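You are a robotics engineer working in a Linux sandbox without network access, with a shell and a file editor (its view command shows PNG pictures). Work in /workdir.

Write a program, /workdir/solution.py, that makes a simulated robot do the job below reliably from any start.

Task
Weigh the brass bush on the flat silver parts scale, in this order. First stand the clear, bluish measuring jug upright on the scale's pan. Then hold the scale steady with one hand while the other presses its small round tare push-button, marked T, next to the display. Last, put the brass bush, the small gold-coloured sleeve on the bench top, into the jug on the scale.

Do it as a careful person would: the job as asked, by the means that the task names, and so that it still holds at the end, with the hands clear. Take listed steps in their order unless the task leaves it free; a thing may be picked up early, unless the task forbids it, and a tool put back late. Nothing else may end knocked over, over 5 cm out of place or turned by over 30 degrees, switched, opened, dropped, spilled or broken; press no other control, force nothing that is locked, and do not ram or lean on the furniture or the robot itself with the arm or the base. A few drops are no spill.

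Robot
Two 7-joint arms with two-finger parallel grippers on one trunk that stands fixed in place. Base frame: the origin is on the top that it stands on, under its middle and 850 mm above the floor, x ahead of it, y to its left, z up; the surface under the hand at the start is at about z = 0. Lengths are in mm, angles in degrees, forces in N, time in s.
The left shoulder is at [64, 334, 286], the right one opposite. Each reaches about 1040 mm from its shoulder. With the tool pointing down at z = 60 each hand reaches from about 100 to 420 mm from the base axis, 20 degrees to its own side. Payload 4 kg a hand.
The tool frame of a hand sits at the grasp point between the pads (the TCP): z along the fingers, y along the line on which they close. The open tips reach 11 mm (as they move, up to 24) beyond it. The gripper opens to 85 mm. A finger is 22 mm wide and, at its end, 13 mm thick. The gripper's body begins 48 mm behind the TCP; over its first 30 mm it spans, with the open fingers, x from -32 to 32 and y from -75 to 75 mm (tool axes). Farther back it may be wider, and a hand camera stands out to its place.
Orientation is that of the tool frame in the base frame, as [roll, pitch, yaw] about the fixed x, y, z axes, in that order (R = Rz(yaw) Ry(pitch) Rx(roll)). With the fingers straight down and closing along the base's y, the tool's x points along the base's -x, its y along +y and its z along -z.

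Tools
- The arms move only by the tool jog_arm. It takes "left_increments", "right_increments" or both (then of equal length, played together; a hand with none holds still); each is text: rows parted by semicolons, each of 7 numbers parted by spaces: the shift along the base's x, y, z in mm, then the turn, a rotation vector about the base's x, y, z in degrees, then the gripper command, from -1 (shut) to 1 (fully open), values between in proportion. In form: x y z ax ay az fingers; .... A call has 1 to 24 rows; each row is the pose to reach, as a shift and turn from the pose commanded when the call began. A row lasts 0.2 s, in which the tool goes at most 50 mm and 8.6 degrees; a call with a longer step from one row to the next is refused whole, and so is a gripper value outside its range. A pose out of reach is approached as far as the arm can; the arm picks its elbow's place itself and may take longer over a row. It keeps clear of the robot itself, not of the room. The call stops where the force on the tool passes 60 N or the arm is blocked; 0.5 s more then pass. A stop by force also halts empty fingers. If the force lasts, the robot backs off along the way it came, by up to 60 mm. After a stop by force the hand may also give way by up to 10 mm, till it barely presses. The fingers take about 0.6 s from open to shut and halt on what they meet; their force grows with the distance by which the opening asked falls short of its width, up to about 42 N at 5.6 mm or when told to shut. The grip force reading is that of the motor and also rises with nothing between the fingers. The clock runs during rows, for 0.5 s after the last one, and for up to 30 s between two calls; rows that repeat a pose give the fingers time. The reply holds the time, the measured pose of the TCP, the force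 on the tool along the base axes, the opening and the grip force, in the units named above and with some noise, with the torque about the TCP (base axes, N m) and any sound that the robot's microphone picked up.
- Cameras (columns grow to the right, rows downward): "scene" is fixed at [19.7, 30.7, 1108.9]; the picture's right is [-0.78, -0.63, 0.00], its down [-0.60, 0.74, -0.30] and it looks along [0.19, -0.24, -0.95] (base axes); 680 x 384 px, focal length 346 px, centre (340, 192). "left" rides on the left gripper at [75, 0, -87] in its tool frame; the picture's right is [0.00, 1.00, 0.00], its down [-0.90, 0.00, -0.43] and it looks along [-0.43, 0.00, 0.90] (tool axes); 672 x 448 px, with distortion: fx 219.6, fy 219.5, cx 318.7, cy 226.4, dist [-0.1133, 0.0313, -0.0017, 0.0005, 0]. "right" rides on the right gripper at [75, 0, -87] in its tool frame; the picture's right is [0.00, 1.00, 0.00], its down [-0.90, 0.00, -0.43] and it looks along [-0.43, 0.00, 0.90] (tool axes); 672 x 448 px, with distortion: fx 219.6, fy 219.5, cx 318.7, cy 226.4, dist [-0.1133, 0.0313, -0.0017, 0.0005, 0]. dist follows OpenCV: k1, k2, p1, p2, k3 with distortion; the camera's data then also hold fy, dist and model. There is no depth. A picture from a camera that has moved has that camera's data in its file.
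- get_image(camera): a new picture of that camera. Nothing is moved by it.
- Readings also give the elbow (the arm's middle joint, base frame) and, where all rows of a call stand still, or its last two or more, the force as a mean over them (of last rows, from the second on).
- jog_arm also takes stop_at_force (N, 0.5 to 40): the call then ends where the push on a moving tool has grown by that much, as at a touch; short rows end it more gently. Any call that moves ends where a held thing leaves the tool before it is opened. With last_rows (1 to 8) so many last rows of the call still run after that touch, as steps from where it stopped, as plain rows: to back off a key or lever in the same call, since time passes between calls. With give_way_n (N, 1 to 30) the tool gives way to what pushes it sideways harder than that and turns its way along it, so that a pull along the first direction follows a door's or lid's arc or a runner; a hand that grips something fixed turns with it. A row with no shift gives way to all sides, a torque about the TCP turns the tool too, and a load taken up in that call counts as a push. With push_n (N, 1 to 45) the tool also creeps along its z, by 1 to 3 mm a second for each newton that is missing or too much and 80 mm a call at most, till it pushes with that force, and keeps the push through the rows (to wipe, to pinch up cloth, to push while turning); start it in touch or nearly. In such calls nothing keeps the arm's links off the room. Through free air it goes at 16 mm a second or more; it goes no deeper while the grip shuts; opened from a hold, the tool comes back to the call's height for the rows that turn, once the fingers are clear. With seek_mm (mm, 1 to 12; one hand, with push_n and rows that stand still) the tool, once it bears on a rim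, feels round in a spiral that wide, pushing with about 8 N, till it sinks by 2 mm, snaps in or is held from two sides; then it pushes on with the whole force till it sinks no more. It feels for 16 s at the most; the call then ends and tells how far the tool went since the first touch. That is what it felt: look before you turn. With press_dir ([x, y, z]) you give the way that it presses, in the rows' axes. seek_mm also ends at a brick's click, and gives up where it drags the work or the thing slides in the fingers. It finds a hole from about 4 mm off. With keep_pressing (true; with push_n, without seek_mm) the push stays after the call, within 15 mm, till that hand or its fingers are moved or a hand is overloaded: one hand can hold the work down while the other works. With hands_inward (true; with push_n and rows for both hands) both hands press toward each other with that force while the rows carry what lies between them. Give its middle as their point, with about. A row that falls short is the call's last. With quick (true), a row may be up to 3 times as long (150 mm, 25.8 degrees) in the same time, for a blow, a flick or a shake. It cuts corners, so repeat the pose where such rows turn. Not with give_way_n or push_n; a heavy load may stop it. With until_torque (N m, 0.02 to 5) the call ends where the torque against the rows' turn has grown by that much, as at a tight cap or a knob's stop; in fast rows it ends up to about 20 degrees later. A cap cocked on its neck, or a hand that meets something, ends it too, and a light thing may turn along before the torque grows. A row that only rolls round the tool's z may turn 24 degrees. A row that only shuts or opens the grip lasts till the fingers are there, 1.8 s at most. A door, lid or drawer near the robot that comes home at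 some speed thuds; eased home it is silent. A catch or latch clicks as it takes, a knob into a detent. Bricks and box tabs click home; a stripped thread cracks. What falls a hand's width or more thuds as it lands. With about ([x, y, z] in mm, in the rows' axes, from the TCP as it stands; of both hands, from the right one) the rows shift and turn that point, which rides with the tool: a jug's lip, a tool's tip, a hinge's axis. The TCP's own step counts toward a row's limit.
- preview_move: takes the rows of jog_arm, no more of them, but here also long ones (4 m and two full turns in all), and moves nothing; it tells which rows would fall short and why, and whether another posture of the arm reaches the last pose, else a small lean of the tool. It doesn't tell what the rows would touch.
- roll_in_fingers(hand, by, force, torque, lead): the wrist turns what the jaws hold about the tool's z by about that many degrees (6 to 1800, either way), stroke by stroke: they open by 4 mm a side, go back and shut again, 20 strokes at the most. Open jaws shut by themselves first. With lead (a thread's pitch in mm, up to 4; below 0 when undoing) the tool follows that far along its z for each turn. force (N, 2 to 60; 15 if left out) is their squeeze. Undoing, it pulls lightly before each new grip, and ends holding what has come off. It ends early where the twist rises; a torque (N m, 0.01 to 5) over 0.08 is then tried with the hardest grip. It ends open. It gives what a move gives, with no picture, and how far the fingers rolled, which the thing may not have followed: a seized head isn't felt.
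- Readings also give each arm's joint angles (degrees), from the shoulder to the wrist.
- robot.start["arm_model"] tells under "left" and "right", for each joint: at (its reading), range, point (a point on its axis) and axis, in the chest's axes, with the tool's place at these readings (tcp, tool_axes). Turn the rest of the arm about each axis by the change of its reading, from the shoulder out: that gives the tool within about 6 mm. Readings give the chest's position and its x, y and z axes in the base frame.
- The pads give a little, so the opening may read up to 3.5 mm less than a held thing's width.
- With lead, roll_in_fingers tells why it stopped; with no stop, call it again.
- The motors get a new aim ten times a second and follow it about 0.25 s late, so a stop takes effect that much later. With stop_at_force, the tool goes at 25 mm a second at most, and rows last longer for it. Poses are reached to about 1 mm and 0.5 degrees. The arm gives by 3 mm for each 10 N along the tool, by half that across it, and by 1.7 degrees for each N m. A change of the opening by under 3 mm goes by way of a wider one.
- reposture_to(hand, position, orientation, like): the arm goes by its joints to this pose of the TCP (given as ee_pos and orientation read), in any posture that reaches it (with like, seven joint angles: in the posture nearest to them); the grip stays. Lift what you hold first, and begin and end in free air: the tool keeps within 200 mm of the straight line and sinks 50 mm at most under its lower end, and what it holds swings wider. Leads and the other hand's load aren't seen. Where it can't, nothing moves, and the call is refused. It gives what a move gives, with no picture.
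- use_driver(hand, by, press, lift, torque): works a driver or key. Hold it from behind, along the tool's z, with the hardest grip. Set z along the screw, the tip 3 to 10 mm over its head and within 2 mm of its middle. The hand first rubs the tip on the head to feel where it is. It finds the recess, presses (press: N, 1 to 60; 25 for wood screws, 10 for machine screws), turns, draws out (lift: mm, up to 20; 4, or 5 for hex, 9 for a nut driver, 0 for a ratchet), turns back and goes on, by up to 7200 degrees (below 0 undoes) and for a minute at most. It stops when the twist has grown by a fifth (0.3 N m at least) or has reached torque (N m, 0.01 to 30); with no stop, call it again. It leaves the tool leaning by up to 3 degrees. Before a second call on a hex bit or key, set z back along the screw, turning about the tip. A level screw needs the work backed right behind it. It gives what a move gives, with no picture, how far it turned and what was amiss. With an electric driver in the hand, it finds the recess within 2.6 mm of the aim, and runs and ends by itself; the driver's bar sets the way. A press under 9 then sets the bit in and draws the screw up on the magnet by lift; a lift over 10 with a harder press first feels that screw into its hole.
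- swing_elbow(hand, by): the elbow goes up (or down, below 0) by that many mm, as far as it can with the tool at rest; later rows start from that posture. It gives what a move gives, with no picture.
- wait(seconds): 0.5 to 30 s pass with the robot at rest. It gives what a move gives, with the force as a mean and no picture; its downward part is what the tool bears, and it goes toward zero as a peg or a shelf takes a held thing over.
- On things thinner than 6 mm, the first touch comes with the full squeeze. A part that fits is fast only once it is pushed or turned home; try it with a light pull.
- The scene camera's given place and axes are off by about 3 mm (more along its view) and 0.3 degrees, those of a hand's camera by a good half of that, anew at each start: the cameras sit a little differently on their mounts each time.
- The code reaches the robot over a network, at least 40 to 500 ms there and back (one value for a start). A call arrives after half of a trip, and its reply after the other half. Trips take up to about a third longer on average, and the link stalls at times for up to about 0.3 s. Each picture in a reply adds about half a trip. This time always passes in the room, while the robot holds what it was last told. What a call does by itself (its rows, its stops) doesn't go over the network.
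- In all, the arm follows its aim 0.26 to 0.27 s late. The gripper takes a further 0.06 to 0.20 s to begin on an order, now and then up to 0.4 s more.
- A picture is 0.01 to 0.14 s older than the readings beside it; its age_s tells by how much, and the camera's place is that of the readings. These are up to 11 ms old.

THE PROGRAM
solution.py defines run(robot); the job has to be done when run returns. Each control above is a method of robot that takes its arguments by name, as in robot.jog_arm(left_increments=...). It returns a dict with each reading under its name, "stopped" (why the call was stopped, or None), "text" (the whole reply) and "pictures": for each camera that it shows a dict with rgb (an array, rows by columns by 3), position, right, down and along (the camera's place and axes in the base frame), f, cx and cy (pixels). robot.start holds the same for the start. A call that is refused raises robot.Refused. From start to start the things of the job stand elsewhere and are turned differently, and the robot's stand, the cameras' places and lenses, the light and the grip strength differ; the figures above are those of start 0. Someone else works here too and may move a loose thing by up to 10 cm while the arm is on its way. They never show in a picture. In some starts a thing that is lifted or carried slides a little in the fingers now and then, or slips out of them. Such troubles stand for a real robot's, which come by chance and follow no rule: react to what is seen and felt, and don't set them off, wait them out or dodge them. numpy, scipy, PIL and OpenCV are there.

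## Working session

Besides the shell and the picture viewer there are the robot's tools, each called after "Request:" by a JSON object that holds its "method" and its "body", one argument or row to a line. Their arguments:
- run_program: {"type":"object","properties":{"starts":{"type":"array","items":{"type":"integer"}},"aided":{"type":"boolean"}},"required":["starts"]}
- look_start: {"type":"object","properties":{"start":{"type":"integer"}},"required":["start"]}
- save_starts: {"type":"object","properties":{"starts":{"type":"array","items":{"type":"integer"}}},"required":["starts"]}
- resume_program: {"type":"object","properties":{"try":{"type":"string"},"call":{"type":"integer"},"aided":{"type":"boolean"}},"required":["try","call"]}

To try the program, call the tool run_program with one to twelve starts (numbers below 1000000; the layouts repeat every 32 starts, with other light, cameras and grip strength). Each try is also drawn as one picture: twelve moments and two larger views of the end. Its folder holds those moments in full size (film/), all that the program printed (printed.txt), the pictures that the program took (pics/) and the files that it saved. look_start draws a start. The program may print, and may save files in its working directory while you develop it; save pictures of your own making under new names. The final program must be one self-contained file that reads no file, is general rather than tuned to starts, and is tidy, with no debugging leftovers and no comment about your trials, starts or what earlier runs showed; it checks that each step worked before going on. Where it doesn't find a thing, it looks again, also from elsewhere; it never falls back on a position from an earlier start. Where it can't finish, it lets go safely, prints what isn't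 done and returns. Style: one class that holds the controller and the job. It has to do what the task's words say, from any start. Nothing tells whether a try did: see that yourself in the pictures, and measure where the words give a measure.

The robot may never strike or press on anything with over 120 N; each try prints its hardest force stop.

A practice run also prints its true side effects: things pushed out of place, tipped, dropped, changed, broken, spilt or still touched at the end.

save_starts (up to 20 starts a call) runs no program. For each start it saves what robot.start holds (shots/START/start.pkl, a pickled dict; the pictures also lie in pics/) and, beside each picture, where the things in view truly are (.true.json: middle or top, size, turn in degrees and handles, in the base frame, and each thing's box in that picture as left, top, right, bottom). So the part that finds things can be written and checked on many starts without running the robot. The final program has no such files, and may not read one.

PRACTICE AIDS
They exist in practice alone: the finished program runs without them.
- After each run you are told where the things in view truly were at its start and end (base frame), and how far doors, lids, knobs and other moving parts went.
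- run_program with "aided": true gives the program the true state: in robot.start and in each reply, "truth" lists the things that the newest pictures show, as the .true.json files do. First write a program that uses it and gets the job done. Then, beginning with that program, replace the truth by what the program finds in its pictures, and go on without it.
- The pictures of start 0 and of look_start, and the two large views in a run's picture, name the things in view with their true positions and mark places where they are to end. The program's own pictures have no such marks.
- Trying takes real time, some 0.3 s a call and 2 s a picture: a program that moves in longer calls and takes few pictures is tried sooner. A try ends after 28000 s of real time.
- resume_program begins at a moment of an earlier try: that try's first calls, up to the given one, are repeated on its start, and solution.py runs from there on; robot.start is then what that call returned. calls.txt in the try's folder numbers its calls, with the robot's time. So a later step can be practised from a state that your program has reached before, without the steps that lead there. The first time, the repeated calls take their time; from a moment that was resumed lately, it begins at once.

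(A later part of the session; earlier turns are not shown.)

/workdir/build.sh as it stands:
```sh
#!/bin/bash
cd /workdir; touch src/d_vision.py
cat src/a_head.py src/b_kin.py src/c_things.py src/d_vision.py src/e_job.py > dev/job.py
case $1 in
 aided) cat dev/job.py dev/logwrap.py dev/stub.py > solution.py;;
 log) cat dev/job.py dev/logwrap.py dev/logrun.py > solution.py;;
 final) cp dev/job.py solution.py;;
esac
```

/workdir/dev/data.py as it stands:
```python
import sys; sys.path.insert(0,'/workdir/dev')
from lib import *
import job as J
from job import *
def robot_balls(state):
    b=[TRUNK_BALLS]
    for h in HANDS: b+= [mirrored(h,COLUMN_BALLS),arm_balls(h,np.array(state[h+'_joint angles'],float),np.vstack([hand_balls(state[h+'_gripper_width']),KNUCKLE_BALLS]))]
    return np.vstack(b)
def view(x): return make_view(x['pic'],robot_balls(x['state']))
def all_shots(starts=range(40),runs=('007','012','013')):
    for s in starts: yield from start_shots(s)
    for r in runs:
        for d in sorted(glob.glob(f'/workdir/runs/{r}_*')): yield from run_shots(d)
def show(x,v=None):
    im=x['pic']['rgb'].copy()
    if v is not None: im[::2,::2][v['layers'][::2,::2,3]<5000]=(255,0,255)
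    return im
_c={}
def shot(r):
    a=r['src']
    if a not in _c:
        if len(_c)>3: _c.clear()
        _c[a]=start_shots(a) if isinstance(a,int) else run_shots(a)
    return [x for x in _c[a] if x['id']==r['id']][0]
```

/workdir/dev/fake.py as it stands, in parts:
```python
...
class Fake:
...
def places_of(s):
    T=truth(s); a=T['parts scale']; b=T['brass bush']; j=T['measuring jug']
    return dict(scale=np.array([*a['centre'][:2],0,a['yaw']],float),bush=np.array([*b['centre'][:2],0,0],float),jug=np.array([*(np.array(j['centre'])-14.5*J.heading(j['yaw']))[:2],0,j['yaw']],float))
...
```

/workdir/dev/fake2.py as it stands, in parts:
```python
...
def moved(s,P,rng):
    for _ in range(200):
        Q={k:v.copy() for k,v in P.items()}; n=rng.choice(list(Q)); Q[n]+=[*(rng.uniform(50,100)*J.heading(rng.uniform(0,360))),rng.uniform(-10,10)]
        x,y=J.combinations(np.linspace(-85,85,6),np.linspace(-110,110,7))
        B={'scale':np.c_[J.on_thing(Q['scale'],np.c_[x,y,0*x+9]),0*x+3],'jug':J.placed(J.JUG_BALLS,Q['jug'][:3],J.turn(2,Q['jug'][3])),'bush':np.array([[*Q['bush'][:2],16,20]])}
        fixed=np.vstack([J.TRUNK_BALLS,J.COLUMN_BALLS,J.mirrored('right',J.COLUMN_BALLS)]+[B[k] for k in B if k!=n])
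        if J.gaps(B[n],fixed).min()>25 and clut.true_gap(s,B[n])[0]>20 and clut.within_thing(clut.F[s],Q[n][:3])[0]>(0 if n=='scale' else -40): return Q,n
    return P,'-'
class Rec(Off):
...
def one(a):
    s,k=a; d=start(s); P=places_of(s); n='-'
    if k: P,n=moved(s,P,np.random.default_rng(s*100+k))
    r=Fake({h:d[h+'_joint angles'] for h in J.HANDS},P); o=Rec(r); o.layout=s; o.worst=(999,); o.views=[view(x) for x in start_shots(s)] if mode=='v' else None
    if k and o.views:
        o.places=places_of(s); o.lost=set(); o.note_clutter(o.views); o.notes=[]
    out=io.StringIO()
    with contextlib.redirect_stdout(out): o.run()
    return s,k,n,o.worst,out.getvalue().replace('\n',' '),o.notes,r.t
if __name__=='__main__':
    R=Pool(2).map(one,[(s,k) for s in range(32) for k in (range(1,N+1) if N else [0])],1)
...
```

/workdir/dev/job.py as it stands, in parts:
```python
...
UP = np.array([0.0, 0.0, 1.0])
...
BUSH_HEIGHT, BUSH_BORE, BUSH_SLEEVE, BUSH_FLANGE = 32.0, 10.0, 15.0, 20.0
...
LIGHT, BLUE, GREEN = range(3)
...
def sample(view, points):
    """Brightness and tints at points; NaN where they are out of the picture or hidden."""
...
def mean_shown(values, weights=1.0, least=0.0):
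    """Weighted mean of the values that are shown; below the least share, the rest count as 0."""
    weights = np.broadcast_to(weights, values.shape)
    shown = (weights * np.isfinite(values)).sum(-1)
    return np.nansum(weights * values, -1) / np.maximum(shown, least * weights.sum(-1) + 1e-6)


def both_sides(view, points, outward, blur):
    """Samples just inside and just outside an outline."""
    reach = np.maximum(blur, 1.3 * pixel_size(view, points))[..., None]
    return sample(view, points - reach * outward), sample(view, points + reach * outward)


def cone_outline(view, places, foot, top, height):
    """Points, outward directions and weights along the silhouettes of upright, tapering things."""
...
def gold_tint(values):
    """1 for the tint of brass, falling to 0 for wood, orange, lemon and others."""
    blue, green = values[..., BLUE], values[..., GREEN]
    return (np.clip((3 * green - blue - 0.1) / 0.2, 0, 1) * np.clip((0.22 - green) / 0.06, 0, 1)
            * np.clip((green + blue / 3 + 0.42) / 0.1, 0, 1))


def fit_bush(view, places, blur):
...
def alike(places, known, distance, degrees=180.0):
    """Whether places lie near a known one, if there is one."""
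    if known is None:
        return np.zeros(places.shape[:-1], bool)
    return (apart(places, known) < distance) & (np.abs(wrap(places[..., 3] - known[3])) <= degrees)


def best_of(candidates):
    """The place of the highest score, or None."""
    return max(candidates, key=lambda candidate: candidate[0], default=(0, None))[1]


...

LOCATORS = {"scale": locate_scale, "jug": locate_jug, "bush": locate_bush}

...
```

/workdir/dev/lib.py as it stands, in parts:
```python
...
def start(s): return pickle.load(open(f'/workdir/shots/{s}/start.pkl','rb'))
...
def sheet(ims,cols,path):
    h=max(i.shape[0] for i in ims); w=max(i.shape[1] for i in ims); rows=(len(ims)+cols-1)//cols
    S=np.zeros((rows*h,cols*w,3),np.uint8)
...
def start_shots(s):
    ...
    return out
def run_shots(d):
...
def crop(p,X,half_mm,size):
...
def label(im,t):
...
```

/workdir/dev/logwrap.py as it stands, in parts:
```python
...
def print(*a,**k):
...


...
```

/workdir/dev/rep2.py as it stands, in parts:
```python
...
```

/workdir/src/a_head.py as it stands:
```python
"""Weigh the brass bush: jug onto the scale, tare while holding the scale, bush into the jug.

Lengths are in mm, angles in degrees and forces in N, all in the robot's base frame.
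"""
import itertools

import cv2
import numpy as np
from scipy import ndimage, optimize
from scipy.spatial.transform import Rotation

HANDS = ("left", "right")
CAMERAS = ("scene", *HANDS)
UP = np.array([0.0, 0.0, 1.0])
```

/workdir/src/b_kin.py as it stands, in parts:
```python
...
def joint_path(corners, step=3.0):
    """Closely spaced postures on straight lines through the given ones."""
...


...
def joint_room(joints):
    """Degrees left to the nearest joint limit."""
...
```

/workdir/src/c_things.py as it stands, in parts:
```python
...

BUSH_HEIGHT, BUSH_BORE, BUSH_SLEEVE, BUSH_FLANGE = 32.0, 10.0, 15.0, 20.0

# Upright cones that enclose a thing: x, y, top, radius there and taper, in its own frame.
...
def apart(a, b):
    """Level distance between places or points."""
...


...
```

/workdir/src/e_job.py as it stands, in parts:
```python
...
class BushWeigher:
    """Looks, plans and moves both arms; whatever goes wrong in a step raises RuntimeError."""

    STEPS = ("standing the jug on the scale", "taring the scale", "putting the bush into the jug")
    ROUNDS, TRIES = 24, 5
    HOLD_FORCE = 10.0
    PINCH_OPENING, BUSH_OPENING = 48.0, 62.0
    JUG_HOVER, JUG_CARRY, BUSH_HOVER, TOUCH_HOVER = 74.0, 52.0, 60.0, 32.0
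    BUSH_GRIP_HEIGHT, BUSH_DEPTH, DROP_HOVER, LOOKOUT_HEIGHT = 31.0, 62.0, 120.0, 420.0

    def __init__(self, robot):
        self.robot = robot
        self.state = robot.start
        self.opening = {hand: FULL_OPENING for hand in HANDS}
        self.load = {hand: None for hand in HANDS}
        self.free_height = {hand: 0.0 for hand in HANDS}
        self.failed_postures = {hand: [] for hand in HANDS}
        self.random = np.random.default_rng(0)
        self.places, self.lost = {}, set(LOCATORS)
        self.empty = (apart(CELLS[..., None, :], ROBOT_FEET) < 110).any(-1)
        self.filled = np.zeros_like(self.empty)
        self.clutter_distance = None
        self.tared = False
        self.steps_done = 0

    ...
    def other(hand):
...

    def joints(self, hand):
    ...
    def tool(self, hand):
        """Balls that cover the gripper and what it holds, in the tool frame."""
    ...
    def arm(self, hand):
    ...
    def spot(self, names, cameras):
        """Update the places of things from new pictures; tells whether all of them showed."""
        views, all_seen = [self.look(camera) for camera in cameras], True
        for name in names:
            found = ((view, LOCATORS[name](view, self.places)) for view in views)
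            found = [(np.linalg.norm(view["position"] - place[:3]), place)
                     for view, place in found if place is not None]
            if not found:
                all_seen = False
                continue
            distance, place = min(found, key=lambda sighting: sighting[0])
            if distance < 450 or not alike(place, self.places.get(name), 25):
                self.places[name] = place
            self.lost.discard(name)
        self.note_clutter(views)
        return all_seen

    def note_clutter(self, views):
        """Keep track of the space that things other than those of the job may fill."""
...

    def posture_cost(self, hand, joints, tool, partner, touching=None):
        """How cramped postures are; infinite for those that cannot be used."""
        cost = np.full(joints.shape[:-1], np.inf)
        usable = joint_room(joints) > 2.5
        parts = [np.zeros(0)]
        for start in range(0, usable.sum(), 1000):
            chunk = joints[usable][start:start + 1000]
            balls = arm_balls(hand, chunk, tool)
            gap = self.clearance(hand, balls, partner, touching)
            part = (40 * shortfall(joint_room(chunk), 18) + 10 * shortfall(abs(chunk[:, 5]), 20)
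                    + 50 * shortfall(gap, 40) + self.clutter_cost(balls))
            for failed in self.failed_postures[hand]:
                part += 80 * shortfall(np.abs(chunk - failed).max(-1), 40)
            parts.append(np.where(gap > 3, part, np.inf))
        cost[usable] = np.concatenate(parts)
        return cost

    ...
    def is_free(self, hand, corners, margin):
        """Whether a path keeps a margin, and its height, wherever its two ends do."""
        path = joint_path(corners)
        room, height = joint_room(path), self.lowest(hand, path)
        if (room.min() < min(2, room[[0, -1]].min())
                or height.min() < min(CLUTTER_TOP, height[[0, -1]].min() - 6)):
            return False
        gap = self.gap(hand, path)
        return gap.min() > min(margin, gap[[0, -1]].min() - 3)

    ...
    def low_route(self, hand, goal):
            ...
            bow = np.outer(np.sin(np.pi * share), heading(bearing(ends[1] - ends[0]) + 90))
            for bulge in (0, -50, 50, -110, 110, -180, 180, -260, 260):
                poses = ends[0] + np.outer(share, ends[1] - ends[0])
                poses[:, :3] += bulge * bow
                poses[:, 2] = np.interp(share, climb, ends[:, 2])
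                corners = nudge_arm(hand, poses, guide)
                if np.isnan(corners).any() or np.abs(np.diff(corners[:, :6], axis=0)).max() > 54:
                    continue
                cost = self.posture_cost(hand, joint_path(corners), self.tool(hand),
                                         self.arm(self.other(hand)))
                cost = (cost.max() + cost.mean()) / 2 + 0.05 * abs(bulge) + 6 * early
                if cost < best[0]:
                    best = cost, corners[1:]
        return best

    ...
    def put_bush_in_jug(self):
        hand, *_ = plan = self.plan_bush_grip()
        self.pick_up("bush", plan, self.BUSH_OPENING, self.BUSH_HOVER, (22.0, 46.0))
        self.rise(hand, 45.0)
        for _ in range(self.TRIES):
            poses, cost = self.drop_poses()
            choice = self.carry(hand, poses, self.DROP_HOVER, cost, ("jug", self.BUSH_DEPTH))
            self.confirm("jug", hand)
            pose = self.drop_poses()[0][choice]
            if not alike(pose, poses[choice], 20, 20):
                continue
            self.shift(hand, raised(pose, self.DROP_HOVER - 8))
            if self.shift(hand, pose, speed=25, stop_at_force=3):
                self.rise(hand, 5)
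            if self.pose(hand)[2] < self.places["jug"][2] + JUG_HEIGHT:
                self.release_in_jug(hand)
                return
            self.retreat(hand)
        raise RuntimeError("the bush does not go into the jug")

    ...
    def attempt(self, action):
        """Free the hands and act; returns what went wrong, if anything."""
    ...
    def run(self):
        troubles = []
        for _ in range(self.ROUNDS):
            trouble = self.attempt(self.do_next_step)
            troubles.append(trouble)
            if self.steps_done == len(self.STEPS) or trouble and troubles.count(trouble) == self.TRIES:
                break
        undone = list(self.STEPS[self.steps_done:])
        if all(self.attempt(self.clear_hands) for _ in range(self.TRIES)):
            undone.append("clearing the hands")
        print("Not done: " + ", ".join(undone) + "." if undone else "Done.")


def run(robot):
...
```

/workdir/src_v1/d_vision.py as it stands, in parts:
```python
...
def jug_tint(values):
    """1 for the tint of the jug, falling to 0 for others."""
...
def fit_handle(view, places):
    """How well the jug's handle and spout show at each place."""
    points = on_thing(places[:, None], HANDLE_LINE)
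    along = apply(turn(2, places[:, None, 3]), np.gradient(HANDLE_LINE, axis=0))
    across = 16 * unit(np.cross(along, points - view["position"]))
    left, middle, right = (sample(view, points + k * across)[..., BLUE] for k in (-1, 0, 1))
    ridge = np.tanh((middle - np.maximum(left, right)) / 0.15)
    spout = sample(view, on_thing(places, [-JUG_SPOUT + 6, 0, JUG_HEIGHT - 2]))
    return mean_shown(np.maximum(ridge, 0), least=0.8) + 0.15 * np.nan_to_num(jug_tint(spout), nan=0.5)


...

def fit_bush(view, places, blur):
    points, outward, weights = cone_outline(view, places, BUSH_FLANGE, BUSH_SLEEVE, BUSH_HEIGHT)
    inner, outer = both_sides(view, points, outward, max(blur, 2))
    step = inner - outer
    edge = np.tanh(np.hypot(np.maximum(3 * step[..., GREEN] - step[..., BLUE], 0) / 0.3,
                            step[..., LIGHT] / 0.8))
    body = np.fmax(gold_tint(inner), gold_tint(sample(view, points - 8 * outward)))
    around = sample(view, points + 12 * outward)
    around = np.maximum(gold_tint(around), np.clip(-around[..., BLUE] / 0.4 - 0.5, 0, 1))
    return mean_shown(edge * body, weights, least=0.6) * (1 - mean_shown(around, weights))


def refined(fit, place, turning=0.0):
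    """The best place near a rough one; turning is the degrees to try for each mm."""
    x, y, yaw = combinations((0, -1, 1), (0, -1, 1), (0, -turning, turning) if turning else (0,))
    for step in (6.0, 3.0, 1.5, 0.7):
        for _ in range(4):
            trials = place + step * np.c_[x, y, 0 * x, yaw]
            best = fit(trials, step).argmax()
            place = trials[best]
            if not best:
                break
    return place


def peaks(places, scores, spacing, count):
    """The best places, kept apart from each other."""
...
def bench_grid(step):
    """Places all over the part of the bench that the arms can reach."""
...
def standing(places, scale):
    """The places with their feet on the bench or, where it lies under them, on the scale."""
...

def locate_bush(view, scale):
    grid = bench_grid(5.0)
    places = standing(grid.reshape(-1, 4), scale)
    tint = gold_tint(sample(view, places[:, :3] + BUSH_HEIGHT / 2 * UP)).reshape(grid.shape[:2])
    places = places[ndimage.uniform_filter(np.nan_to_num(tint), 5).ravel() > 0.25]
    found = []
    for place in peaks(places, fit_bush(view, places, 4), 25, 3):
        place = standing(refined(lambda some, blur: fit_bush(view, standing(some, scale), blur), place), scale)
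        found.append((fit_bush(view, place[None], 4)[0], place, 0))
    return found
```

```bash
cd /workdir; cut -c1-190 runs/013_start16/log.txt | grep -v ' pic ' | sed -n '1,60p'
```

```text
3 t4 rep l [345 462 397] q [-27 0 -2 90 0 90 120] dq=2 F [0 -1 1] w 85.4  
5 t5 jog r [66 -680 437] q [-64 5 29 78 -2 98 -88] F [0 0 -1] w 48.6  
6 t8 rep r [170 -620 315] q [-61 3 5 102 3 78 -42] dq=5 F [0 0 0] w 48.6  
7 t10 rep r [170 -619 205] q [-67 10 0 117 4 56 -44] dq=0 F [-1 0 0] w 48.6  
      truth measuring jug [74.0, -611.0, 73.0] 72.0 0
## 7 MOVED measuring jug [120.0, -588.0, 73.0] [74.0, -611.0, 73.0] 0.0
      truth measuring jug [67.0, -615.0, 73.0] 72.0 0
      truth measuring jug [62.0, -617.0, 73.0] 72.0 0
10 t13 rep r [112 -649 205] q [-77 11 1 115 4 56 -33] dq=0 F [0 0 -1] w 48.6  
13 t14 jog r [112 -648 186] q [-77 13 1 117 4 52 -33] F [0 1 0] w 48.6  
14 t17 jog r [112 -648 138] q [-76 18 2 122 5 43 -34] F [0 0 0] w 48.6  
16 t19 jog r [112 -648 138] q [-76 18 2 122 5 43 -34] F [0 0 0] w 4.9  
17 t20 jog r [112 -649 192] q [-76 12 2 117 4 54 -32] F [1 1 0] w 4.9  
      truth measuring jug [60.0, -620.0, 105.0] 73.0 2
19 t24 rep r [205 -548 192] q [-53 6 1 125 3 53 -55] dq=1 F [0 1 0] w 0.0 STOP stopped (right hand): the held thing left the tool; the commanded pose is now the measured 
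      truth measuring jug [129.0, -564.0, 73.0] 74.0 0
## Setback: the jug slipped out of the right hand.
20 t24 jog r [205 -547 192] q [-53 6 1 125 3 53 -55] F [0 0 0] w 0.0 STOP stopped in row 1 (right hand): the held thing left the tool; the commanded pose is now the 
23 t26 jog r [205 -548 192] q [-53 6 1 125 3 53 -55] F [0 0 0] w 48.0  
24 t28 rep r [180 -594 205] q [-58 7 5 120 3 56 -45] dq=5 F [0 0 0] w 48.0  
27 t30 jog r [182 -593 185] q [-58 9 5 122 3 52 -46] F [1 0 0] w 48.0  
28 t32 jog r [179 -595 139] q [-61 15 3 126 4 42 -46] F [0 0 0] w 48.0  
30 t34 jog r [179 -594 139] q [-61 15 2 126 4 42 -45] F [0 1 1] w 5.3  
31 t36 jog r [180 -594 190] q [-60 9 3 121 3 53 -45] F [0 0 0] w 0.0  
## Setback: the jug slipped out of the right hand.
32 t36 jog r [179 -593 190] q [-60 9 3 121 3 53 -45] F [0 0 1] w 0.0 STOP stopped in row 1 (right hand): the held thing left the tool; the commanded pose is now the 
35 t38 jog r [180 -594 190] q [-60 9 3 121 3 53 -45] F [0 1 1] w 48.8  
36 t39 rep r [181 -594 205] q [-60 7 3 120 3 56 -44] dq=3 F [0 0 0] w 48.8  
39 t41 jog r [180 -594 184] q [-60 9 3 122 3 52 -44] F [1 0 0] w 48.8  
40 t44 jog r [182 -594 139] q [-59 15 4 126 4 42 -45] F [0 0 1] w 48.8  
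42 t45 jog r [181 -594 139] q [-59 15 4 126 4 42 -45] F [0 1 0] w 5.3  
43 t47 jog r [182 -594 192] q [-58 8 4 121 3 53 -45] F [0 1 -1] w 5.3  
      truth measuring jug [131.0, -565.0, 125.0] 74.0 0
45 t50 rep r [238 -465 191] q [-41 1 -6 130 2 53 -71] dq=9 F [0 0 -2] w 5.3  
      truth measuring jug [187.0, -437.0, 125.0] 75.0 0
46 t52 rep r [273 -334 192] q [-24 0 -21 131 -1 53 -101] dq=21 F [-1 1 -1] w 5.3  
      truth measuring jug [222.0, -306.0, 125.0] 75.0 0
47 t55 rep r [279 -199 191] q [25 5 -2 126 -3 53 -130] dq=0 F [1 1 -1] w 5.3  
      truth measuring jug [227.0, -171.0, 125.0] 75.0 0
48 t57 rep r [265 -59 191] q [48 14 -2 114 -4 54 -150] dq=1 F [0 0 -2] w 5.3  
      truth measuring jug [213.0, -31.0, 125.0] 76.0 0
51 t58 jog r [266 -60 187] q [48 14 -2 114 -4 53 -151] F [1 0 -1] w 5.3  
      truth measuring jug [214.0, -33.0, 120.0] 76.0 0
52 t62 jog r [266 -61 157] q [47 18 -2 117 -5 47 -150] F [1 0 0] w 5.3 touch 
      truth measuring jug [213.0, -32.0, 91.0] 76.0 0
54 t63 jog r [265 -61 157] q [48 18 -2 117 -5 47 -150] F [0 0 1] w 36.3  
55 t65 jog r [264 -60 223] q [48 11 -1 111 -4 60 -151] F [0 0 0] w 36.3  
58 t68 jog l [346 462 397] q [-27 0 -2 90 0 90 120] F [0 0 0] w 0.1  
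59 t70 jog r [264 -60 222] q [48 11 -1 111 -4 60 -151] F [1 0 0] w 0.1  
60 t72 rep r [264 -60 330] q [48 6 -1 97 -4 80 -153] dq=0 F [0 0 -1] w 0.1  
61 t74 rep r [277 -245 322] q [34 7 33 103 -14 96 -162] dq=2 F [0 0 0] w 0.1  
62 t76 rep r [225 -367 325] q [22 20 67 107 -12 109 -169] dq=0 F [0 0 0] w 0.1  
63 t79 rep r [186 -168 75] q [30 56 43 132 -52 82 -156] dq=0 F [0 0 0] w 0.1  
64 t82 rep l [421 250 368] q [6 13 -1 81 -6 94 130] dq=3 F [0 0 0] w 0.1  
65 t84 rep l [339 11 328] q [42 26 4 72 -14 97 142] dq=2 F [0 0 0] w 0.1  
66 t85 rep l [339 12 292] q [37 34 2 70 -19 102 145] dq=2 F [0 1 0] w 0.1  
67 t88 rep l [321 -31 72] q [33 67 -4 63 -26 98 152] dq=3 F [-2 -1 0] w 0.1  
71 t89 jog l [321 -31 54] q [33 69 -4 63 -26 96 152] F [0 0 -1] w 0.1  
72 t92 jog l [321 -31 41] q [33 70 -4 62 -25 95 153] F [0 0 0] w 0.1 touch 
73 t94 jog l [321 -31 40] q [33 70 -4 62 -25 96 153] F [-1 2 9] w 0.1  
```

```bash
cd /workdir; cat > dev/t12.py <<'EOF'
from fake import *
np.set_printoptions(precision=0,suppress=True,linewidth=200)
P=dict(scale=np.array([286,-504,0,81.]),jug=np.array([120,0,0,-132.]),bush=np.array([248,-714,0,0.]))
class D(Off):
    def low_route(s,h,g):
        r=super().low_route(h,g); print('lr',h,s.joints(h),g,r[0]); return r
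r=Fake({'left':[-17,0,8,90,0,90,135],'right':[52,15,-2,109,-4,57,-156]},P); o=D(r); o.views=[view(x) for x in start_shots(22)]
o.run(); print(o.notes)
EOF
export OMP_NUM_THREADS=1 OPENBLAS_NUM_THREADS=1; python3 dev/t12.py
```

```text
lr left [97. 29.  0. 99. 25. 70. 54.] [  74.   65.  -16.   27.    9.   61. -160.] inf
lr left [97. 29.  0. 99. 25. 70. 54.] [  70.   71.   -0.   12.  -22.   79. -119.] inf
lr right [-69.  39.  -0.  98.  -9.  52. -30.] [ -40.    2.    0.  122.    0.   56. -119.] 12.446926986052214
lr right [-69.  39.  -0.  98.  -9.  52. -30.] [-40.   2.   0. 122.   0.  56.  61.] 13.455884158471928
lr right [-69.  39.  -0.  98.  -9.  52. -30.] [-32.   5.   0. 118.   9.  64.  48.] 10.961511309622024
lr right [-69.  39.  -0.  98.  -9.  52. -30.] [ -40.    2.    0.  122.    0.   56. -104.] 12.506848322829205
Done.
['jug:l -28,43,-24', 'cinf', 'put:l -28,15,44', 'hold:r -15,43,37', 'press:l -34,28,34', 'bush:r -12,45,59', 'c11', 'put:r -0,10,94']
```

```bash
cd /workdir; export OMP_NUM_THREADS=1 OPENBLAS_NUM_THREADS=1; cat > dev/t13.py <<'EOF'
"""jug step only: is the carry low?"""
from fake2 import *
def one(a):
    s,k=a; d=start(s); P=places_of(s); n='-'
    if k: P,n=moved(s,P,np.random.default_rng(s*100+k))
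    if k and n=='bush': return None
    r=Fake({h:d[h+'_joint angles'] for h in J.HANDS},P); o=Rec(r); o.layout=s; o.worst=(999,); o.views=[view(x) for x in start_shots(s)]
    o.places=places_of(s); o.lost=set(); o.note_clutter(o.views); o.notes=[]
    out=io.StringIO(); t=time.process_time()
    with contextlib.redirect_stdout(out): o.attempt(o.do_next_step)
    return s,k,n,o.worst,out.getvalue().replace('\n',' '),o.notes,round(r.t),round(time.process_time()-t),{k:v.round().astype(int).tolist() for k,v in P.items()}
if __name__=='__main__':
    R=[r for r in Pool(2).map(one,[(s,k) for s in range(32) for k in range(N+1)],1) if r]
    print(len(R),'cpu max',max(r[7] for r in R),'gaps',sorted(r[3][0] for r in R)[:20])
    for r in R:
        if 'cinf' in r[5] or r[4] or r[3][0]<8: print(*r)
EOF
time python3 dev/t13.py v 6
```

```text
151 cpu max 2 gaps [29, 29, 37, 41, 42, 45, 47, 48, 48, 50, 53, 54, 54, 56, 56, 57, 57, 58, 59, 61]
20 3 jug (229, 'orange blank', 'jog', 0, False) Setback: the arms have no free way.  [] 1 1 {'scale': [252, -83, 0, -105], 'bush': [145, 237, 0, 0], 'jug': [179, -445, 0, 47]}
real	2m46.696s
user	5m18.761s
sys	0m5.406s
```

```bash
cd /workdir; cat > dev/t14.py <<'EOF'
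from data import *
ims=[]
for d,ns,B,S in (('runs/017_start150',(80,81,82,85,87,89,94,96,99,101,103),(185,-690,0),None),('runs/017_start150',(115,116,117,119,120,123,124,128,129,132,133,136),(268,-486,18),None)):
  for x in run_shots(d):
    if x['n'] in ns:
        v=view(x); scale=np.array([288,-504,0,81.])
        g=np.array([[B[0]+a,B[1]+b,B[2],0] for a in range(-30,31,3) for b in range(-30,31,3)],float)
        s=fit_bush(v,g,4); print(x['id'],g[s.argmax()],s.max().round(2))
        ims.append(label(crop(x['pic'],np.add(B,[0,0,16]),70,200),x['id'][4:]+' %.2f'%s.max()))
sheet(ims,8,'dev/a.png')
EOF
export OMP_NUM_THREADS=1 OPENBLAS_NUM_THREADS=1; python3 dev/t14.py >/dev/null
```

```text
(no output)
```

View /workdir/dev/a.png

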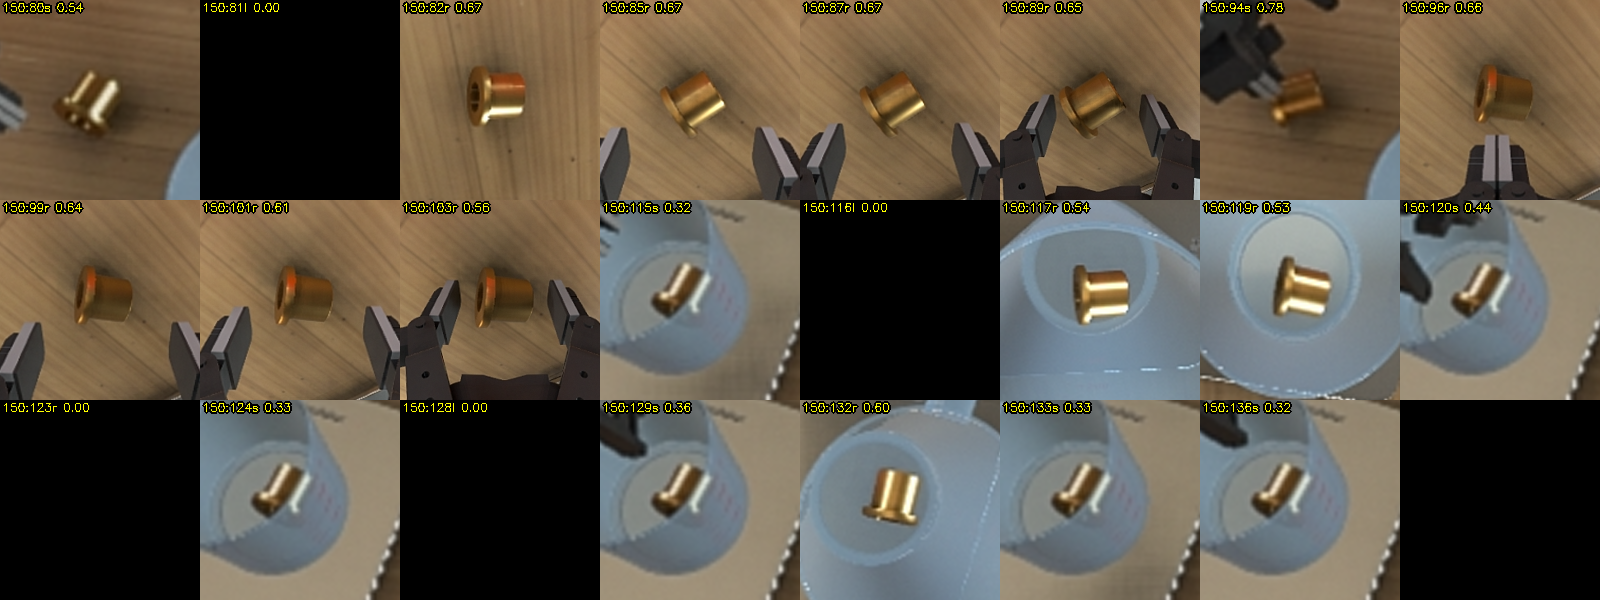

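```bash
cd /workdir; cat > dev/t15.py <<'EOF'
from data import *
def fitb(view, places, blur, shape):
    foot,top,h,z0=shape
    points, outward, weights = cone_outline(view, places+[0,0,z0,0], foot, top, h)
    inner, outer = both_sides(view, points, outward, max(blur, 2))
    step = inner - outer
    edge = np.tanh(np.hypot(np.maximum(3 * step[..., GREEN] - step[..., BLUE], 0) / 0.3, step[..., LIGHT] / 0.8))
    body = np.fmax(gold_tint(inner), gold_tint(sample(view, points - 8 * outward)))
    around = sample(view, points + 12 * outward)
    around = np.maximum(gold_tint(around), np.clip(-around[..., BLUE] / 0.4 - 0.5, 0, 1))
    lemon = np.clip((sample(view, points - 6 * outward)[..., GREEN] - 0.2) / 0.06, 0, 1)
    return (mean_shown(edge * body, weights, least=0.6) * (1 - mean_shown(around, weights)) * (1 - mean_shown(lemon, weights)) ** 2)
SH=[(20,15,32,0),(17,17,10,13),(18,18,10,13),(19,19,10,13),(18,18,20,8),(17,17,20,8),(16,16,24,6),(20,20,4,16)]
for bl in (4,6):
 print('blur',bl)
 for d,ns,B in (('runs/017_start150',(80,82,85,87,89,94,96,99,101,103),(185,-690,0)),('runs/017_start150',(115,117,119,120,124,129,132,133,136),(268,-486,18))):
  for x in run_shots(d):
    if x['n'] in ns:
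        v=view(x)
        g=np.array([[B[0]+a,B[1]+b,B[2],0] for a in range(-24,25,2) for b in range(-24,25,2)],float)
        print(x['id'],' '.join('%.2f'%fitb(v,g,bl,s).max() for s in SH))
EOF
export OMP_NUM_THREADS=1 OPENBLAS_NUM_THREADS=1; python3 dev/t15.py
```

```text
blur 4
017_150:80s 0.54 0.67 0.67 0.68 0.65 0.67 0.65 0.69
017_150:82r 0.65 0.70 0.65 0.64 0.67 0.67 0.72 0.65
017_150:85r 0.68 0.80 0.81 0.78 0.74 0.76 0.77 0.80
017_150:87r 0.68 0.80 0.80 0.77 0.73 0.76 0.75 0.78
017_150:89r 0.65 0.71 0.74 0.75 0.72 0.70 0.71 0.78
017_150:94s 0.76 0.83 0.79 0.75 0.74 0.77 0.79 0.75
017_150:96r 0.65 0.79 0.76 0.76 0.73 0.72 0.71 0.76
017_150:99r 0.63 0.81 0.78 0.77 0.75 0.72 0.69 0.80
017_150:101r 0.60 0.81 0.80 0.76 0.74 0.72 0.66 0.77
017_150:103r 0.58 0.77 0.79 0.78 0.70 0.69 0.64 0.79
017_150:115s 0.19 0.38 0.38 0.36 0.35 0.36 0.35 0.35
017_150:117r 0.56 0.68 0.65 0.61 0.58 0.61 0.61 0.63
017_150:119r 0.56 0.61 0.56 0.57 0.56 0.61 0.63 0.51
017_150:120s 0.20 0.38 0.39 0.40 0.39 0.39 0.38 0.38
017_150:124s 0.22 0.39 0.39 0.38 0.36 0.37 0.36 0.36
017_150:129s 0.21 0.38 0.38 0.37 0.36 0.36 0.35 0.35
017_150:132r 0.60 0.69 0.63 0.60 0.60 0.62 0.65 0.58
017_150:133s 0.20 0.39 0.38 0.37 0.36 0.36 0.36 0.36
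017_150:136s 0.20 0.39 0.38 0.37 0.36 0.37 0.36 0.36
blur 6
017_150:80s 0.63 0.75 0.75 0.74 0.71 0.73 0.73 0.74
017_150:82r 0.73 0.75 0.73 0.69 0.71 0.75 0.79 0.69
017_150:85r 0.79 0.88 0.88 0.89 0.87 0.89 0.88 0.89
017_150:87r 0.81 0.89 0.89 0.89 0.87 0.89 0.87 0.88
017_150:89r 0.77 0.85 0.87 0.88 0.84 0.86 0.83 0.87
017_150:94s 0.88 0.94 0.91 0.87 0.86 0.87 0.85 0.87
017_150:96r 0.75 0.87 0.88 0.88 0.83 0.85 0.87 0.87
017_150:99r 0.74 0.90 0.88 0.87 0.82 0.87 0.86 0.89
017_150:101r 0.72 0.88 0.89 0.86 0.83 0.85 0.82 0.87
017_150:103r 0.65 0.84 0.84 0.85 0.78 0.79 0.77 0.84
017_150:115s 0.21 0.39 0.38 0.38 0.37 0.37 0.35 0.38
017_150:117r 0.59 0.80 0.72 0.66 0.63 0.68 0.68 0.66
017_150:119r 0.62 0.71 0.63 0.60 0.62 0.71 0.80 0.57
017_150:120s 0.23 0.41 0.42 0.42 0.46 0.41 0.38 0.41
017_150:124s 0.23 0.40 0.41 0.40 0.38 0.38 0.37 0.40
017_150:129s 0.23 0.39 0.38 0.37 0.37 0.37 0.35 0.38
017_150:132r 0.65 0.82 0.69 0.66 0.66 0.69 0.74 0.63
017_150:133s 0.22 0.39 0.39 0.39 0.37 0.37 0.36 0.40
017_150:136s 0.22 0.40 0.38 0.38 0.37 0.38 0.36 0.38
```

```bash
cd /workdir; export OMP_NUM_THREADS=1 OPENBLAS_NUM_THREADS=1; ls -la dev/ev2_*.pkl src/d_vision.py; python3 dev/rep2.py bush,jug 12 | cut -c1-600; cp -r src src_v2
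python3 - <<'EOF'
import re
p='/workdir/src/d_vision.py'; s=open(p).read()
s=s.replace('''    return mean_shown(np.maximum(ridge, 0), least=0.8) + 0.15 * np.nan_to_num(jug_tint(spout), nan=0.5)
''','''    return (np.nan_to_num(np.maximum(ridge, 0), nan=0.25).mean(-1)
            + 0.15 * np.nan_to_num(jug_tint(spout), nan=0.5))
''')
s=s.replace('''def fit_bush(view, places, blur):
    points, outward, weights = cone_outline(view, places, BUSH_FLANGE, BUSH_SLEEVE, BUSH_HEIGHT)
    inner,''','''def fit_brass(view, outline, blur):
    """How well a brass thing with this outline explains the picture."""
    points, outward, weights = outline
    inner,''')
s=s.replace('''def refined(fit,''','''def fit_bush(view, places, blur):
    """The better fit of a standing bush and a lying one, which is about as round as a ball."""
    upright = cone_outline(view, places, BUSH_FLANGE, BUSH_SLEEVE, BUSH_HEIGHT)
    lying = cone_outline(view, places + [0, 0, 13, 0], 17.0, 17.0, 10.0)
    return np.maximum(fit_brass(view, upright, blur), fit_brass(view, lying, blur))


def refined(fit,''')
open(p,'w').write(s)
p='/workdir/src/e_job.py'; s=open(p).read()
s=s.replace('ROUNDS, TRIES = 24, 5','ROUNDS, PATIENCE, TRIES = 32, 9, 5')
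s=s.replace('''            trouble = self.attempt(self.do_next_step)
            troubles.append(trouble)
            if self.steps_done == len(self.STEPS) or trouble and troubles.count(trouble) == self.TRIES:
                break
''','''            trouble = self.attempt(self.do_next_step)
            troubles += [trouble] if trouble else []
            if self.steps_done == len(self.STEPS) or troubles.count(trouble) == self.PATIENCE:
                break
''')
s=s.replace('''    def posture_cost(self, hand, joints, tool, partner, touching=None):
        """How cramped postures are; infinite for those that cannot be used."""
        cost = np.full(joints.shape[:-1], np.inf)
        usable = joint_room(joints) > 2.5
''','''    def posture_cost(self, hand, joints, tool, partner, touching=None):
        """How cramped postures are; infinite for those that cannot be used."""
        cost = np.full(joints.shape[:-1], np.inf)
        usable = joint_room(joints) > 2.5
''')
open(p,'w').write(s)
EOF
./build.sh log; (time python3 dev/ev2.py bush,jug) 2>&1 | tail -3; python3 dev/rep2.py bush,jug 12 | cut -c1-600
```

```text
-rw-r--r-- 1 agent agent 399599 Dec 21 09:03 dev/ev2_bush.pkl
-rw-r--r-- 1 agent agent 409871 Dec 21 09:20 dev/ev2_jug.pkl
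-rw-r--r-- 1 agent agent 465332 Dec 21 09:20 dev/ev2_scale.pkl
-rw-r--r-- 1 agent agent  16967 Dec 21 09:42 src/d_vision.py
===== bush 1997
H bush        | none 29/29 e2/28 y0/0 | same 29/29 e2/28 y0/0 | moved 29/29 e2/28 y0/0
H display0    | none 11/44 e3/7 y0/0 | same 15/44 e4/8 y0/0 | moved 15/44 e4/8 y0/0
H end         | none 1/44 e1/1 y0/0 | same 1/44 e1/1 y0/0 | moved 1/44 e1/1 y0/0
H held        | none 0/12 | same 0/12 | moved 0/12
H injug       | none 22/22 e3/6 y0/0 | same 22/22 e3/6 y0/0 | moved 22/22 e3/6 y0/0
H jug         | none 8/51 e3/6 y0/0 | same 9/51 e3/6 y0/0 | moved 9/51 e3/6 y0/0
H parked      | none 16/47 e3/5 y0/0
H pregrip     | none 11/26 e2/4 y0/0 | same 11/26 e2/4 y0/0 | moved 11/26 e2/4 y0/0
H prerelease  | none 3/11 e3/7 y0/0 | same 3/11 e3/7 y0/0 | moved 3/11 e3/7 y0/0
H scale       | none 15/66 e3/8 y0/0 | same 21/66 e4/8 y0/0 | moved 21/66 e4/8 y0/0
H start       | none 37/64 e4/11 y0/0 | same 40/64 e4/11 y0/0 | moved 40/64 e4/11 y0/0
S run         | none 173/249 e8/16 y0/0 | same 178/249 e8/16 y0/0 | moved 178/249 e8/16 y0/0
S start       | none 32/32 e7/16 y0/0 | same 32/32 e7/16 y0/0 | moved 32/32 e7/16 y0/0
3 wrong: 013_11:62r bush none d196 e28 y0; 013_11:62r bush same d196 e28 y0; 013_11:62r bush moved d196 e28 y0
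===== jug 2033
H bush        | none 0/29 | same 0/29 | moved 0/29
H display0    | none 5/44 e1/3 y3/147 | same 14/44 e1/3 y1/6 | moved 14/44 e2/3 y2/13
H end         | none 13/44 e3/7 y3/6 | same 19/44 e3/12 y3/6 | moved 15/44 e3/7 y2/6
H held        | none 0/11 | same 0/11 | moved 0/11
H injug       | none 11/22 e1/4 y1/3 | same 21/22 e2/4 y1/3 | moved 19/22 e2/4 y1/3
H jug         | none 27/73 e2/4 y1/176 | same 71/73 e2/6 y1/3 | moved 64/73 e2/6 y1/9
H parked      | none 12/47 e2/6 y2/6
H pregrip     | none 3/26 e1/2 y1/2 | same 14/26 e2/4 y2/8 | moved 13/26 e2/5 y2/7
H prerelease  | none 6/22 e1/4 y2/163 | same 21/22 e1/6 y1/6 | moved 18/22 e2/22 y3/10
H scale       | none 5/45 e2/3 y3/150 | same 15/45 e2/14 y1/5 | moved 15/45 e2/13 y2/9
H start       | none 37/64 e3/8 y2/11 | same 55/64 e3/8 y1/8 | moved 51/64 e3/8 y2/13
S run         | none 141/250 e5/16 y1/179 | same 194/250 e6/16 y1/6 | moved 167/250 e5/16 y1/8
S start       | none 27/32 e5/12 y1/4 | same 31/32 e5/14 y0/4 | moved 30/32 e5/14 y1/5
9 wrong: 007_1:57s bush none d1535 e3 y179; 012_8:25r scale same d279 e14 y0; 012_8:25r scale moved d279 e13 y3; 013_12:72l prerelease moved d187 e22 y3; 013_13:22l prerelease none d246 e4 y163; 013_16:56r jug none d308 e1 y176; 013_19:37l scale none d219 e2 y150; 013_19:50l display0 none d220 e2 y147; 013_19:78l prerelease none d186 e1 y90
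real	9m30.994s
user	18m3.368s
sys	0m2.798s
===== bush 1997
H bush        | none 29/29 e2/28 y0/0 | same 29/29 e2/28 y0/0 | moved 29/29 e2/28 y0/0
H display0    | none 14/44 e4/46 y0/0 | same 19/44 e6/75 y0/0 | moved 19/44 e6/75 y0/0
H end         | none 1/44 e3/3 y0/0 | same 2/44 e2/3 y0/0 | moved 2/44 e2/3 y0/0
H held        | none 1/12 e28/28 y0/0 | same 1/12 e28/28 y0/0 | moved 1/12 e28/28 y0/0
H injug       | none 22/22 e2/6 y0/0 | same 22/22 e2/6 y0/0 | moved 22/22 e2/6 y0/0
H jug         | none 10/51 e6/25 y0/0 | same 10/51 e6/25 y0/0 | moved 10/51 e6/25 y0/0
H parked      | none 16/47 e4/9 y0/0
H pregrip     | none 11/26 e2/4 y0/0 | same 11/26 e2/4 y0/0 | moved 11/26 e2/4 y0/0
H prerelease  | none 3/11 e3/7 y0/0 | same 3/11 e3/7 y0/0 | moved 3/11 e3/7 y0/0
H scale       | none 18/66 e5/44 y0/0 | same 26/66 e6/72 y0/0 | moved 25/66 e6/72 y0/0
H start       | none 41/64 e5/22 y0/0 | same 41/64 e5/22 y0/0 | moved 41/64 e5/22 y0/0
S run         | none 186/249 e7/1176 y0/0 | same 187/249 e7/1176 y0/0 | moved 187/249 e7/1176 y0/0
S start       | none 32/32 e7/14 y0/0 | same 32/32 e7/14 y0/0 | moved 32/32 e7/14 y0/0
74 wrong: s8r start none d848 e22 y0; s8r start same d848 e22 y0; s8r start moved d848 e22 y0; 007_0:35s scale none d1124 e1176 y0; 007_0:35s scale same d1124 e1176 y0; 007_0:35s scale moved d1124 e1176 y0; 007_0:48s bush none d1124 e1176 y0; 007_0:48s bush same d1124 e1176 y0; 007_0:48s bush moved d1124 e1176 y0; 012_4:16l scale none d362 e13 y0; 012_4:16l scale same d362 e13 y0; 012_4:16l scale moved d362 e13 y0
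===== jug 2033
H bush        | none 0/29 | same 0/29 | moved 0/29
H display0    | none 5/44 e1/3 y1/5 | same 14/44 e2/3 y2/5 | moved 14/44 e1/3 y1/10
H end         | none 13/44 e3/7 y3/6 | same 19/44 e3/12 y3/6 | moved 15/44 e3/7 y3/6
H held        | none 0/11 | same 0/11 | moved 0/11
H injug       | none 11/22 e1/4 y1/3 | same 21/22 e1/4 y1/3 | moved 19/22 e2/4 y1/3
H jug         | none 29/73 e2/4 y1/3 | same 72/73 e2/6 y1/3 | moved 64/73 e2/6 y1/6
H parked      | none 12/47 e2/6 y2/6
H pregrip     | none 4/26 e2/2 y1/2 | same 14/26 e2/4 y2/7 | moved 13/26 e2/5 y2/7
H prerelease  | none 5/22 e1/4 y4/163 | same 21/22 e2/6 y2/6 | moved 17/22 e2/6 y2/8
H scale       | none 5/45 e1/3 y1/5 | same 15/45 e2/14 y1/5 | moved 15/45 e2/13 y3/9
H start       | none 38/64 e3/8 y2/11 | same 55/64 e3/8 y1/8 | moved 51/64 e3/8 y2/12
S run         | none 141/250 e5/16 y1/179 | same 193/250 e6/16 y1/6 | moved 168/250 e5/16 y1/8
S start       | none 27/32 e5/12 y1/4 | same 31/32 e5/14 y1/5 | moved 30/32 e5/14 y1/5
5 wrong: 007_1:57s bush none d1535 e3 y179; 012_8:25r scale same d279 e14 y0; 012_8:25r scale moved d279 e13 y3; 013_13:22l prerelease none d246 e4 y163; 013_19:78l prerelease none d186 e1 y90
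```

```bash
cd /workdir; export OMP_NUM_THREADS=1 OPENBLAS_NUM_THREADS=1
python3 - <<'EOF'
p='/workdir/src/d_vision.py'; s=open(p).read()
s=s.replace('''def fit_brass(view, outline, blur):
    """How well a brass thing with this outline explains the picture."""
    points, outward, weights = outline
''','''def fit_bush(view, places, blur, shape):
    points, outward, weights = cone_outline(view, places + [0, 0, shape[0], 0], *shape[1:])
''')
a=s.index('def fit_bush(view, places, blur):'); b=s.index('def refined(fit,')
s=s[:a]+s[b:]
a=s.index('def locate_bush('); b=s.index('LOCATORS = ')
s=s[:a]+'''def locate_bush(view, places, shape=BUSH_STANDING):
    known, scale, found = places.get("bush"), places.get("scale"), []
    grid = standing(bench_grid(5.0), scale)
    tint = np.nan_to_num(gold_tint(sample(view, grid[..., :3] + BUSH_HEIGHT / 2 * UP)))
    grid = grid[ndimage.uniform_filter(tint, 5) > 0.25]
    for place in peaks(grid, fit_bush(view, grid, 4, shape), 25, 4):
        place = standing(refined(
            lambda some, blur: fit_bush(view, standing(some, scale), blur, shape), place), scale)
        score = fit_bush(view, place[None], 4, shape)[0] + 0.1 * alike(place, known, 130)
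        if score > 0.65:
            found.append((score, place))
    return best_of(found)


def locate_handled_bush(view, places):
    """Once lifted, the bush may also lie on its side; that counts from above, near where it was."""
    place = locate_bush(view, places)
    if place is None:
        lying, eye = locate_bush(view, places, BUSH_LYING), view["position"]
        if lying is not None and alike(lying, places.get("bush"), 300) and apart(lying, eye) < eye[2]:
            return lying
    return place


'''+s[b:]
open(p,'w').write(s)
p='/workdir/src/c_things.py'; s=open(p).read()
s=s.replace('''BUSH_HEIGHT, BUSH_BORE, BUSH_SLEEVE, BUSH_FLANGE = 32.0, 10.0, 15.0, 20.0
''','''BUSH_HEIGHT, BUSH_SLEEVE, BUSH_FLANGE = 32.0, 15.0, 20.0
# Cones with about the bush's silhouette: height of the foot, radius there and at the top, length.
BUSH_STANDING, BUSH_LYING = (0.0, BUSH_FLANGE, BUSH_SLEEVE, BUSH_HEIGHT), (13.0, 17.0, 17.0, 10.0)
''')
open(p,'w').write(s)
p='/workdir/src/e_job.py'; s=open(p).read()
s=s.replace('''        self.places, self.lost = {}, set(LOCATORS)
''','''        self.locators = dict(LOCATORS)
        self.places, self.lost = {}, set(LOCATORS)
''')
s=s.replace('LOCATORS[name](view, self.places)','self.locators[name](view, self.places)')
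s=s.replace('''(22.0, 46.0))
''','''(22.0, 46.0))
        self.locators["bush"] = locate_handled_bush
''')
# low route: a cramped start may be left
s=s.replace('''    def posture_cost(self, hand, joints, tool, partner, touching=None):
        """How cramped postures are; infinite for those that cannot be used."""
''','''    def posture_cost(self, hand, joints, tool, partner, touching=None, least_gap=3.0):
        """How cramped postures are; infinite for those that cannot be used."""
''')
open(p,'w').write(s)
EOF
grep -n "BUSH_BORE" src/*.py; grep -n "def posture_cost" -A18 src/e_job.py
```

```text
243:    def posture_cost(self, hand, joints, tool, partner, touching=None, least_gap=3.0):
244-        """How cramped postures are; infinite for those that cannot be used."""
245-        cost = np.full(joints.shape[:-1], np.inf)
246-        usable = joint_room(joints) > 2.5
247-        parts = [np.zeros(0)]
248-        for start in range(0, usable.sum(), 1000):
249-            chunk = joints[usable][start:start + 1000]
250-            balls = arm_balls(hand, chunk, tool)
251-            gap = self.clearance(hand, balls, partner, touching)
252-            part = (40 * shortfall(joint_room(chunk), 18) + 10 * shortfall(abs(chunk[:, 5]), 20)
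253-                    + 50 * shortfall(gap, 40) + self.clutter_cost(balls))
254-            for failed in self.failed_postures[hand]:
255-                part += 80 * shortfall(np.abs(chunk - failed).max(-1), 40)
256-            parts.append(np.where(gap > 3, part, np.inf))
257-        cost[usable] = np.concatenate(parts)
258-        return cost
259-
260-    def rate_poses(self, hand, poses, hover, tool, partner, touching=None, start=None):
261-        """Cost of coming down onto each pose from above, and the postures above and on it."""
```

```bash
cd /workdir; export OMP_NUM_THREADS=1 OPENBLAS_NUM_THREADS=1
python3 - <<'EOF'
p='/workdir/src/e_job.py'; s=open(p).read()
s=s.replace(', touching=None, least_gap=3.0):',', touching=None):')
old='''                cost = self.posture_cost(hand, joint_path(corners), self.tool(hand),
                                         self.arm(self.other(hand)))
'''
new='''                path = joint_path(corners)
                gap = self.gap(hand, path)
                path = path[np.argmax((gap > 3) | (gap < gap[0] - 3)):]  # A tight spot may be left.
                cost = self.posture_cost(hand, path, self.tool(hand), self.arm(self.other(hand)))
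'''
assert old in s
s=s.replace(old,new)
open(p,'w').write(s)
EOF
./build.sh log; python3 dev/t12.py; sed -i "s/'right':\[52,15,-2,109,-4,57,-156\]/'right':[52,8,-2,95,-4,78,-158]/" dev/t12.py; python3 dev/t12.py
```

```text
lr left [97. 29.  0. 99. 25. 70. 54.] [  74.   65.  -16.   27.    9.   61. -160.] inf
lr left [97. 29.  0. 99. 25. 70. 54.] [  70.   71.   -0.   12.  -22.   79. -119.] inf
lr right [-69.  39.  -0.  98.  -9.  52. -30.] [ -40.    2.    0.  122.    0.   56. -119.] 12.446926986052214
lr right [-69.  39.  -0.  98.  -9.  52. -30.] [-40.   2.   0. 122.   0.  56.  61.] 13.455884158471928
lr right [-69.  39.  -0.  98.  -9.  52. -30.] [-32.   5.   0. 118.   9.  64.  48.] 10.961511309622024
lr right [-69.  39.  -0.  98.  -9.  52. -30.] [ -40.    2.    0.  122.    0.   56. -104.] 12.506848322829205
Done.
['jug:l -28,43,-24', 'cinf', 'put:l -28,15,44', 'hold:r -15,43,37', 'press:l -34,28,34', 'bush:r -12,45,59', 'c11', 'put:r -0,10,94']
lr left [97. 29.  0. 99. 25. 70. 54.] [  74.   65.  -16.   27.    9.   61. -160.] inf
lr left [97. 29.  0. 99. 25. 70. 54.] [  70.   71.   -0.   12.  -22.   79. -119.] inf
lr right [-69.  39.  -0.  98.  -9.  52. -30.] [ -40.    2.    0.  122.    0.   56. -119.] 12.446926986052214
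lr right [-69.  39.  -0.  98.  -9.  52. -30.] [-40.   2.   0. 122.   0.  56.  61.] 13.455884158471928
lr right [-69.  39.  -0.  98.  -9.  52. -30.] [-32.   5.   0. 118.   9.  64.  48.] 10.961511309622024
lr right [-69.  39.  -0.  98.  -9.  52. -30.] [ -40.    2.    0.  122.    0.   56. -104.] 12.506848322829205
Done.
['jug:l -28,43,-24', 'cinf', 'put:l -28,15,44', 'hold:r -15,43,37', 'press:l -34,28,34', 'bush:r -12,45,59', 'c11', 'put:r -0,10,94']
```

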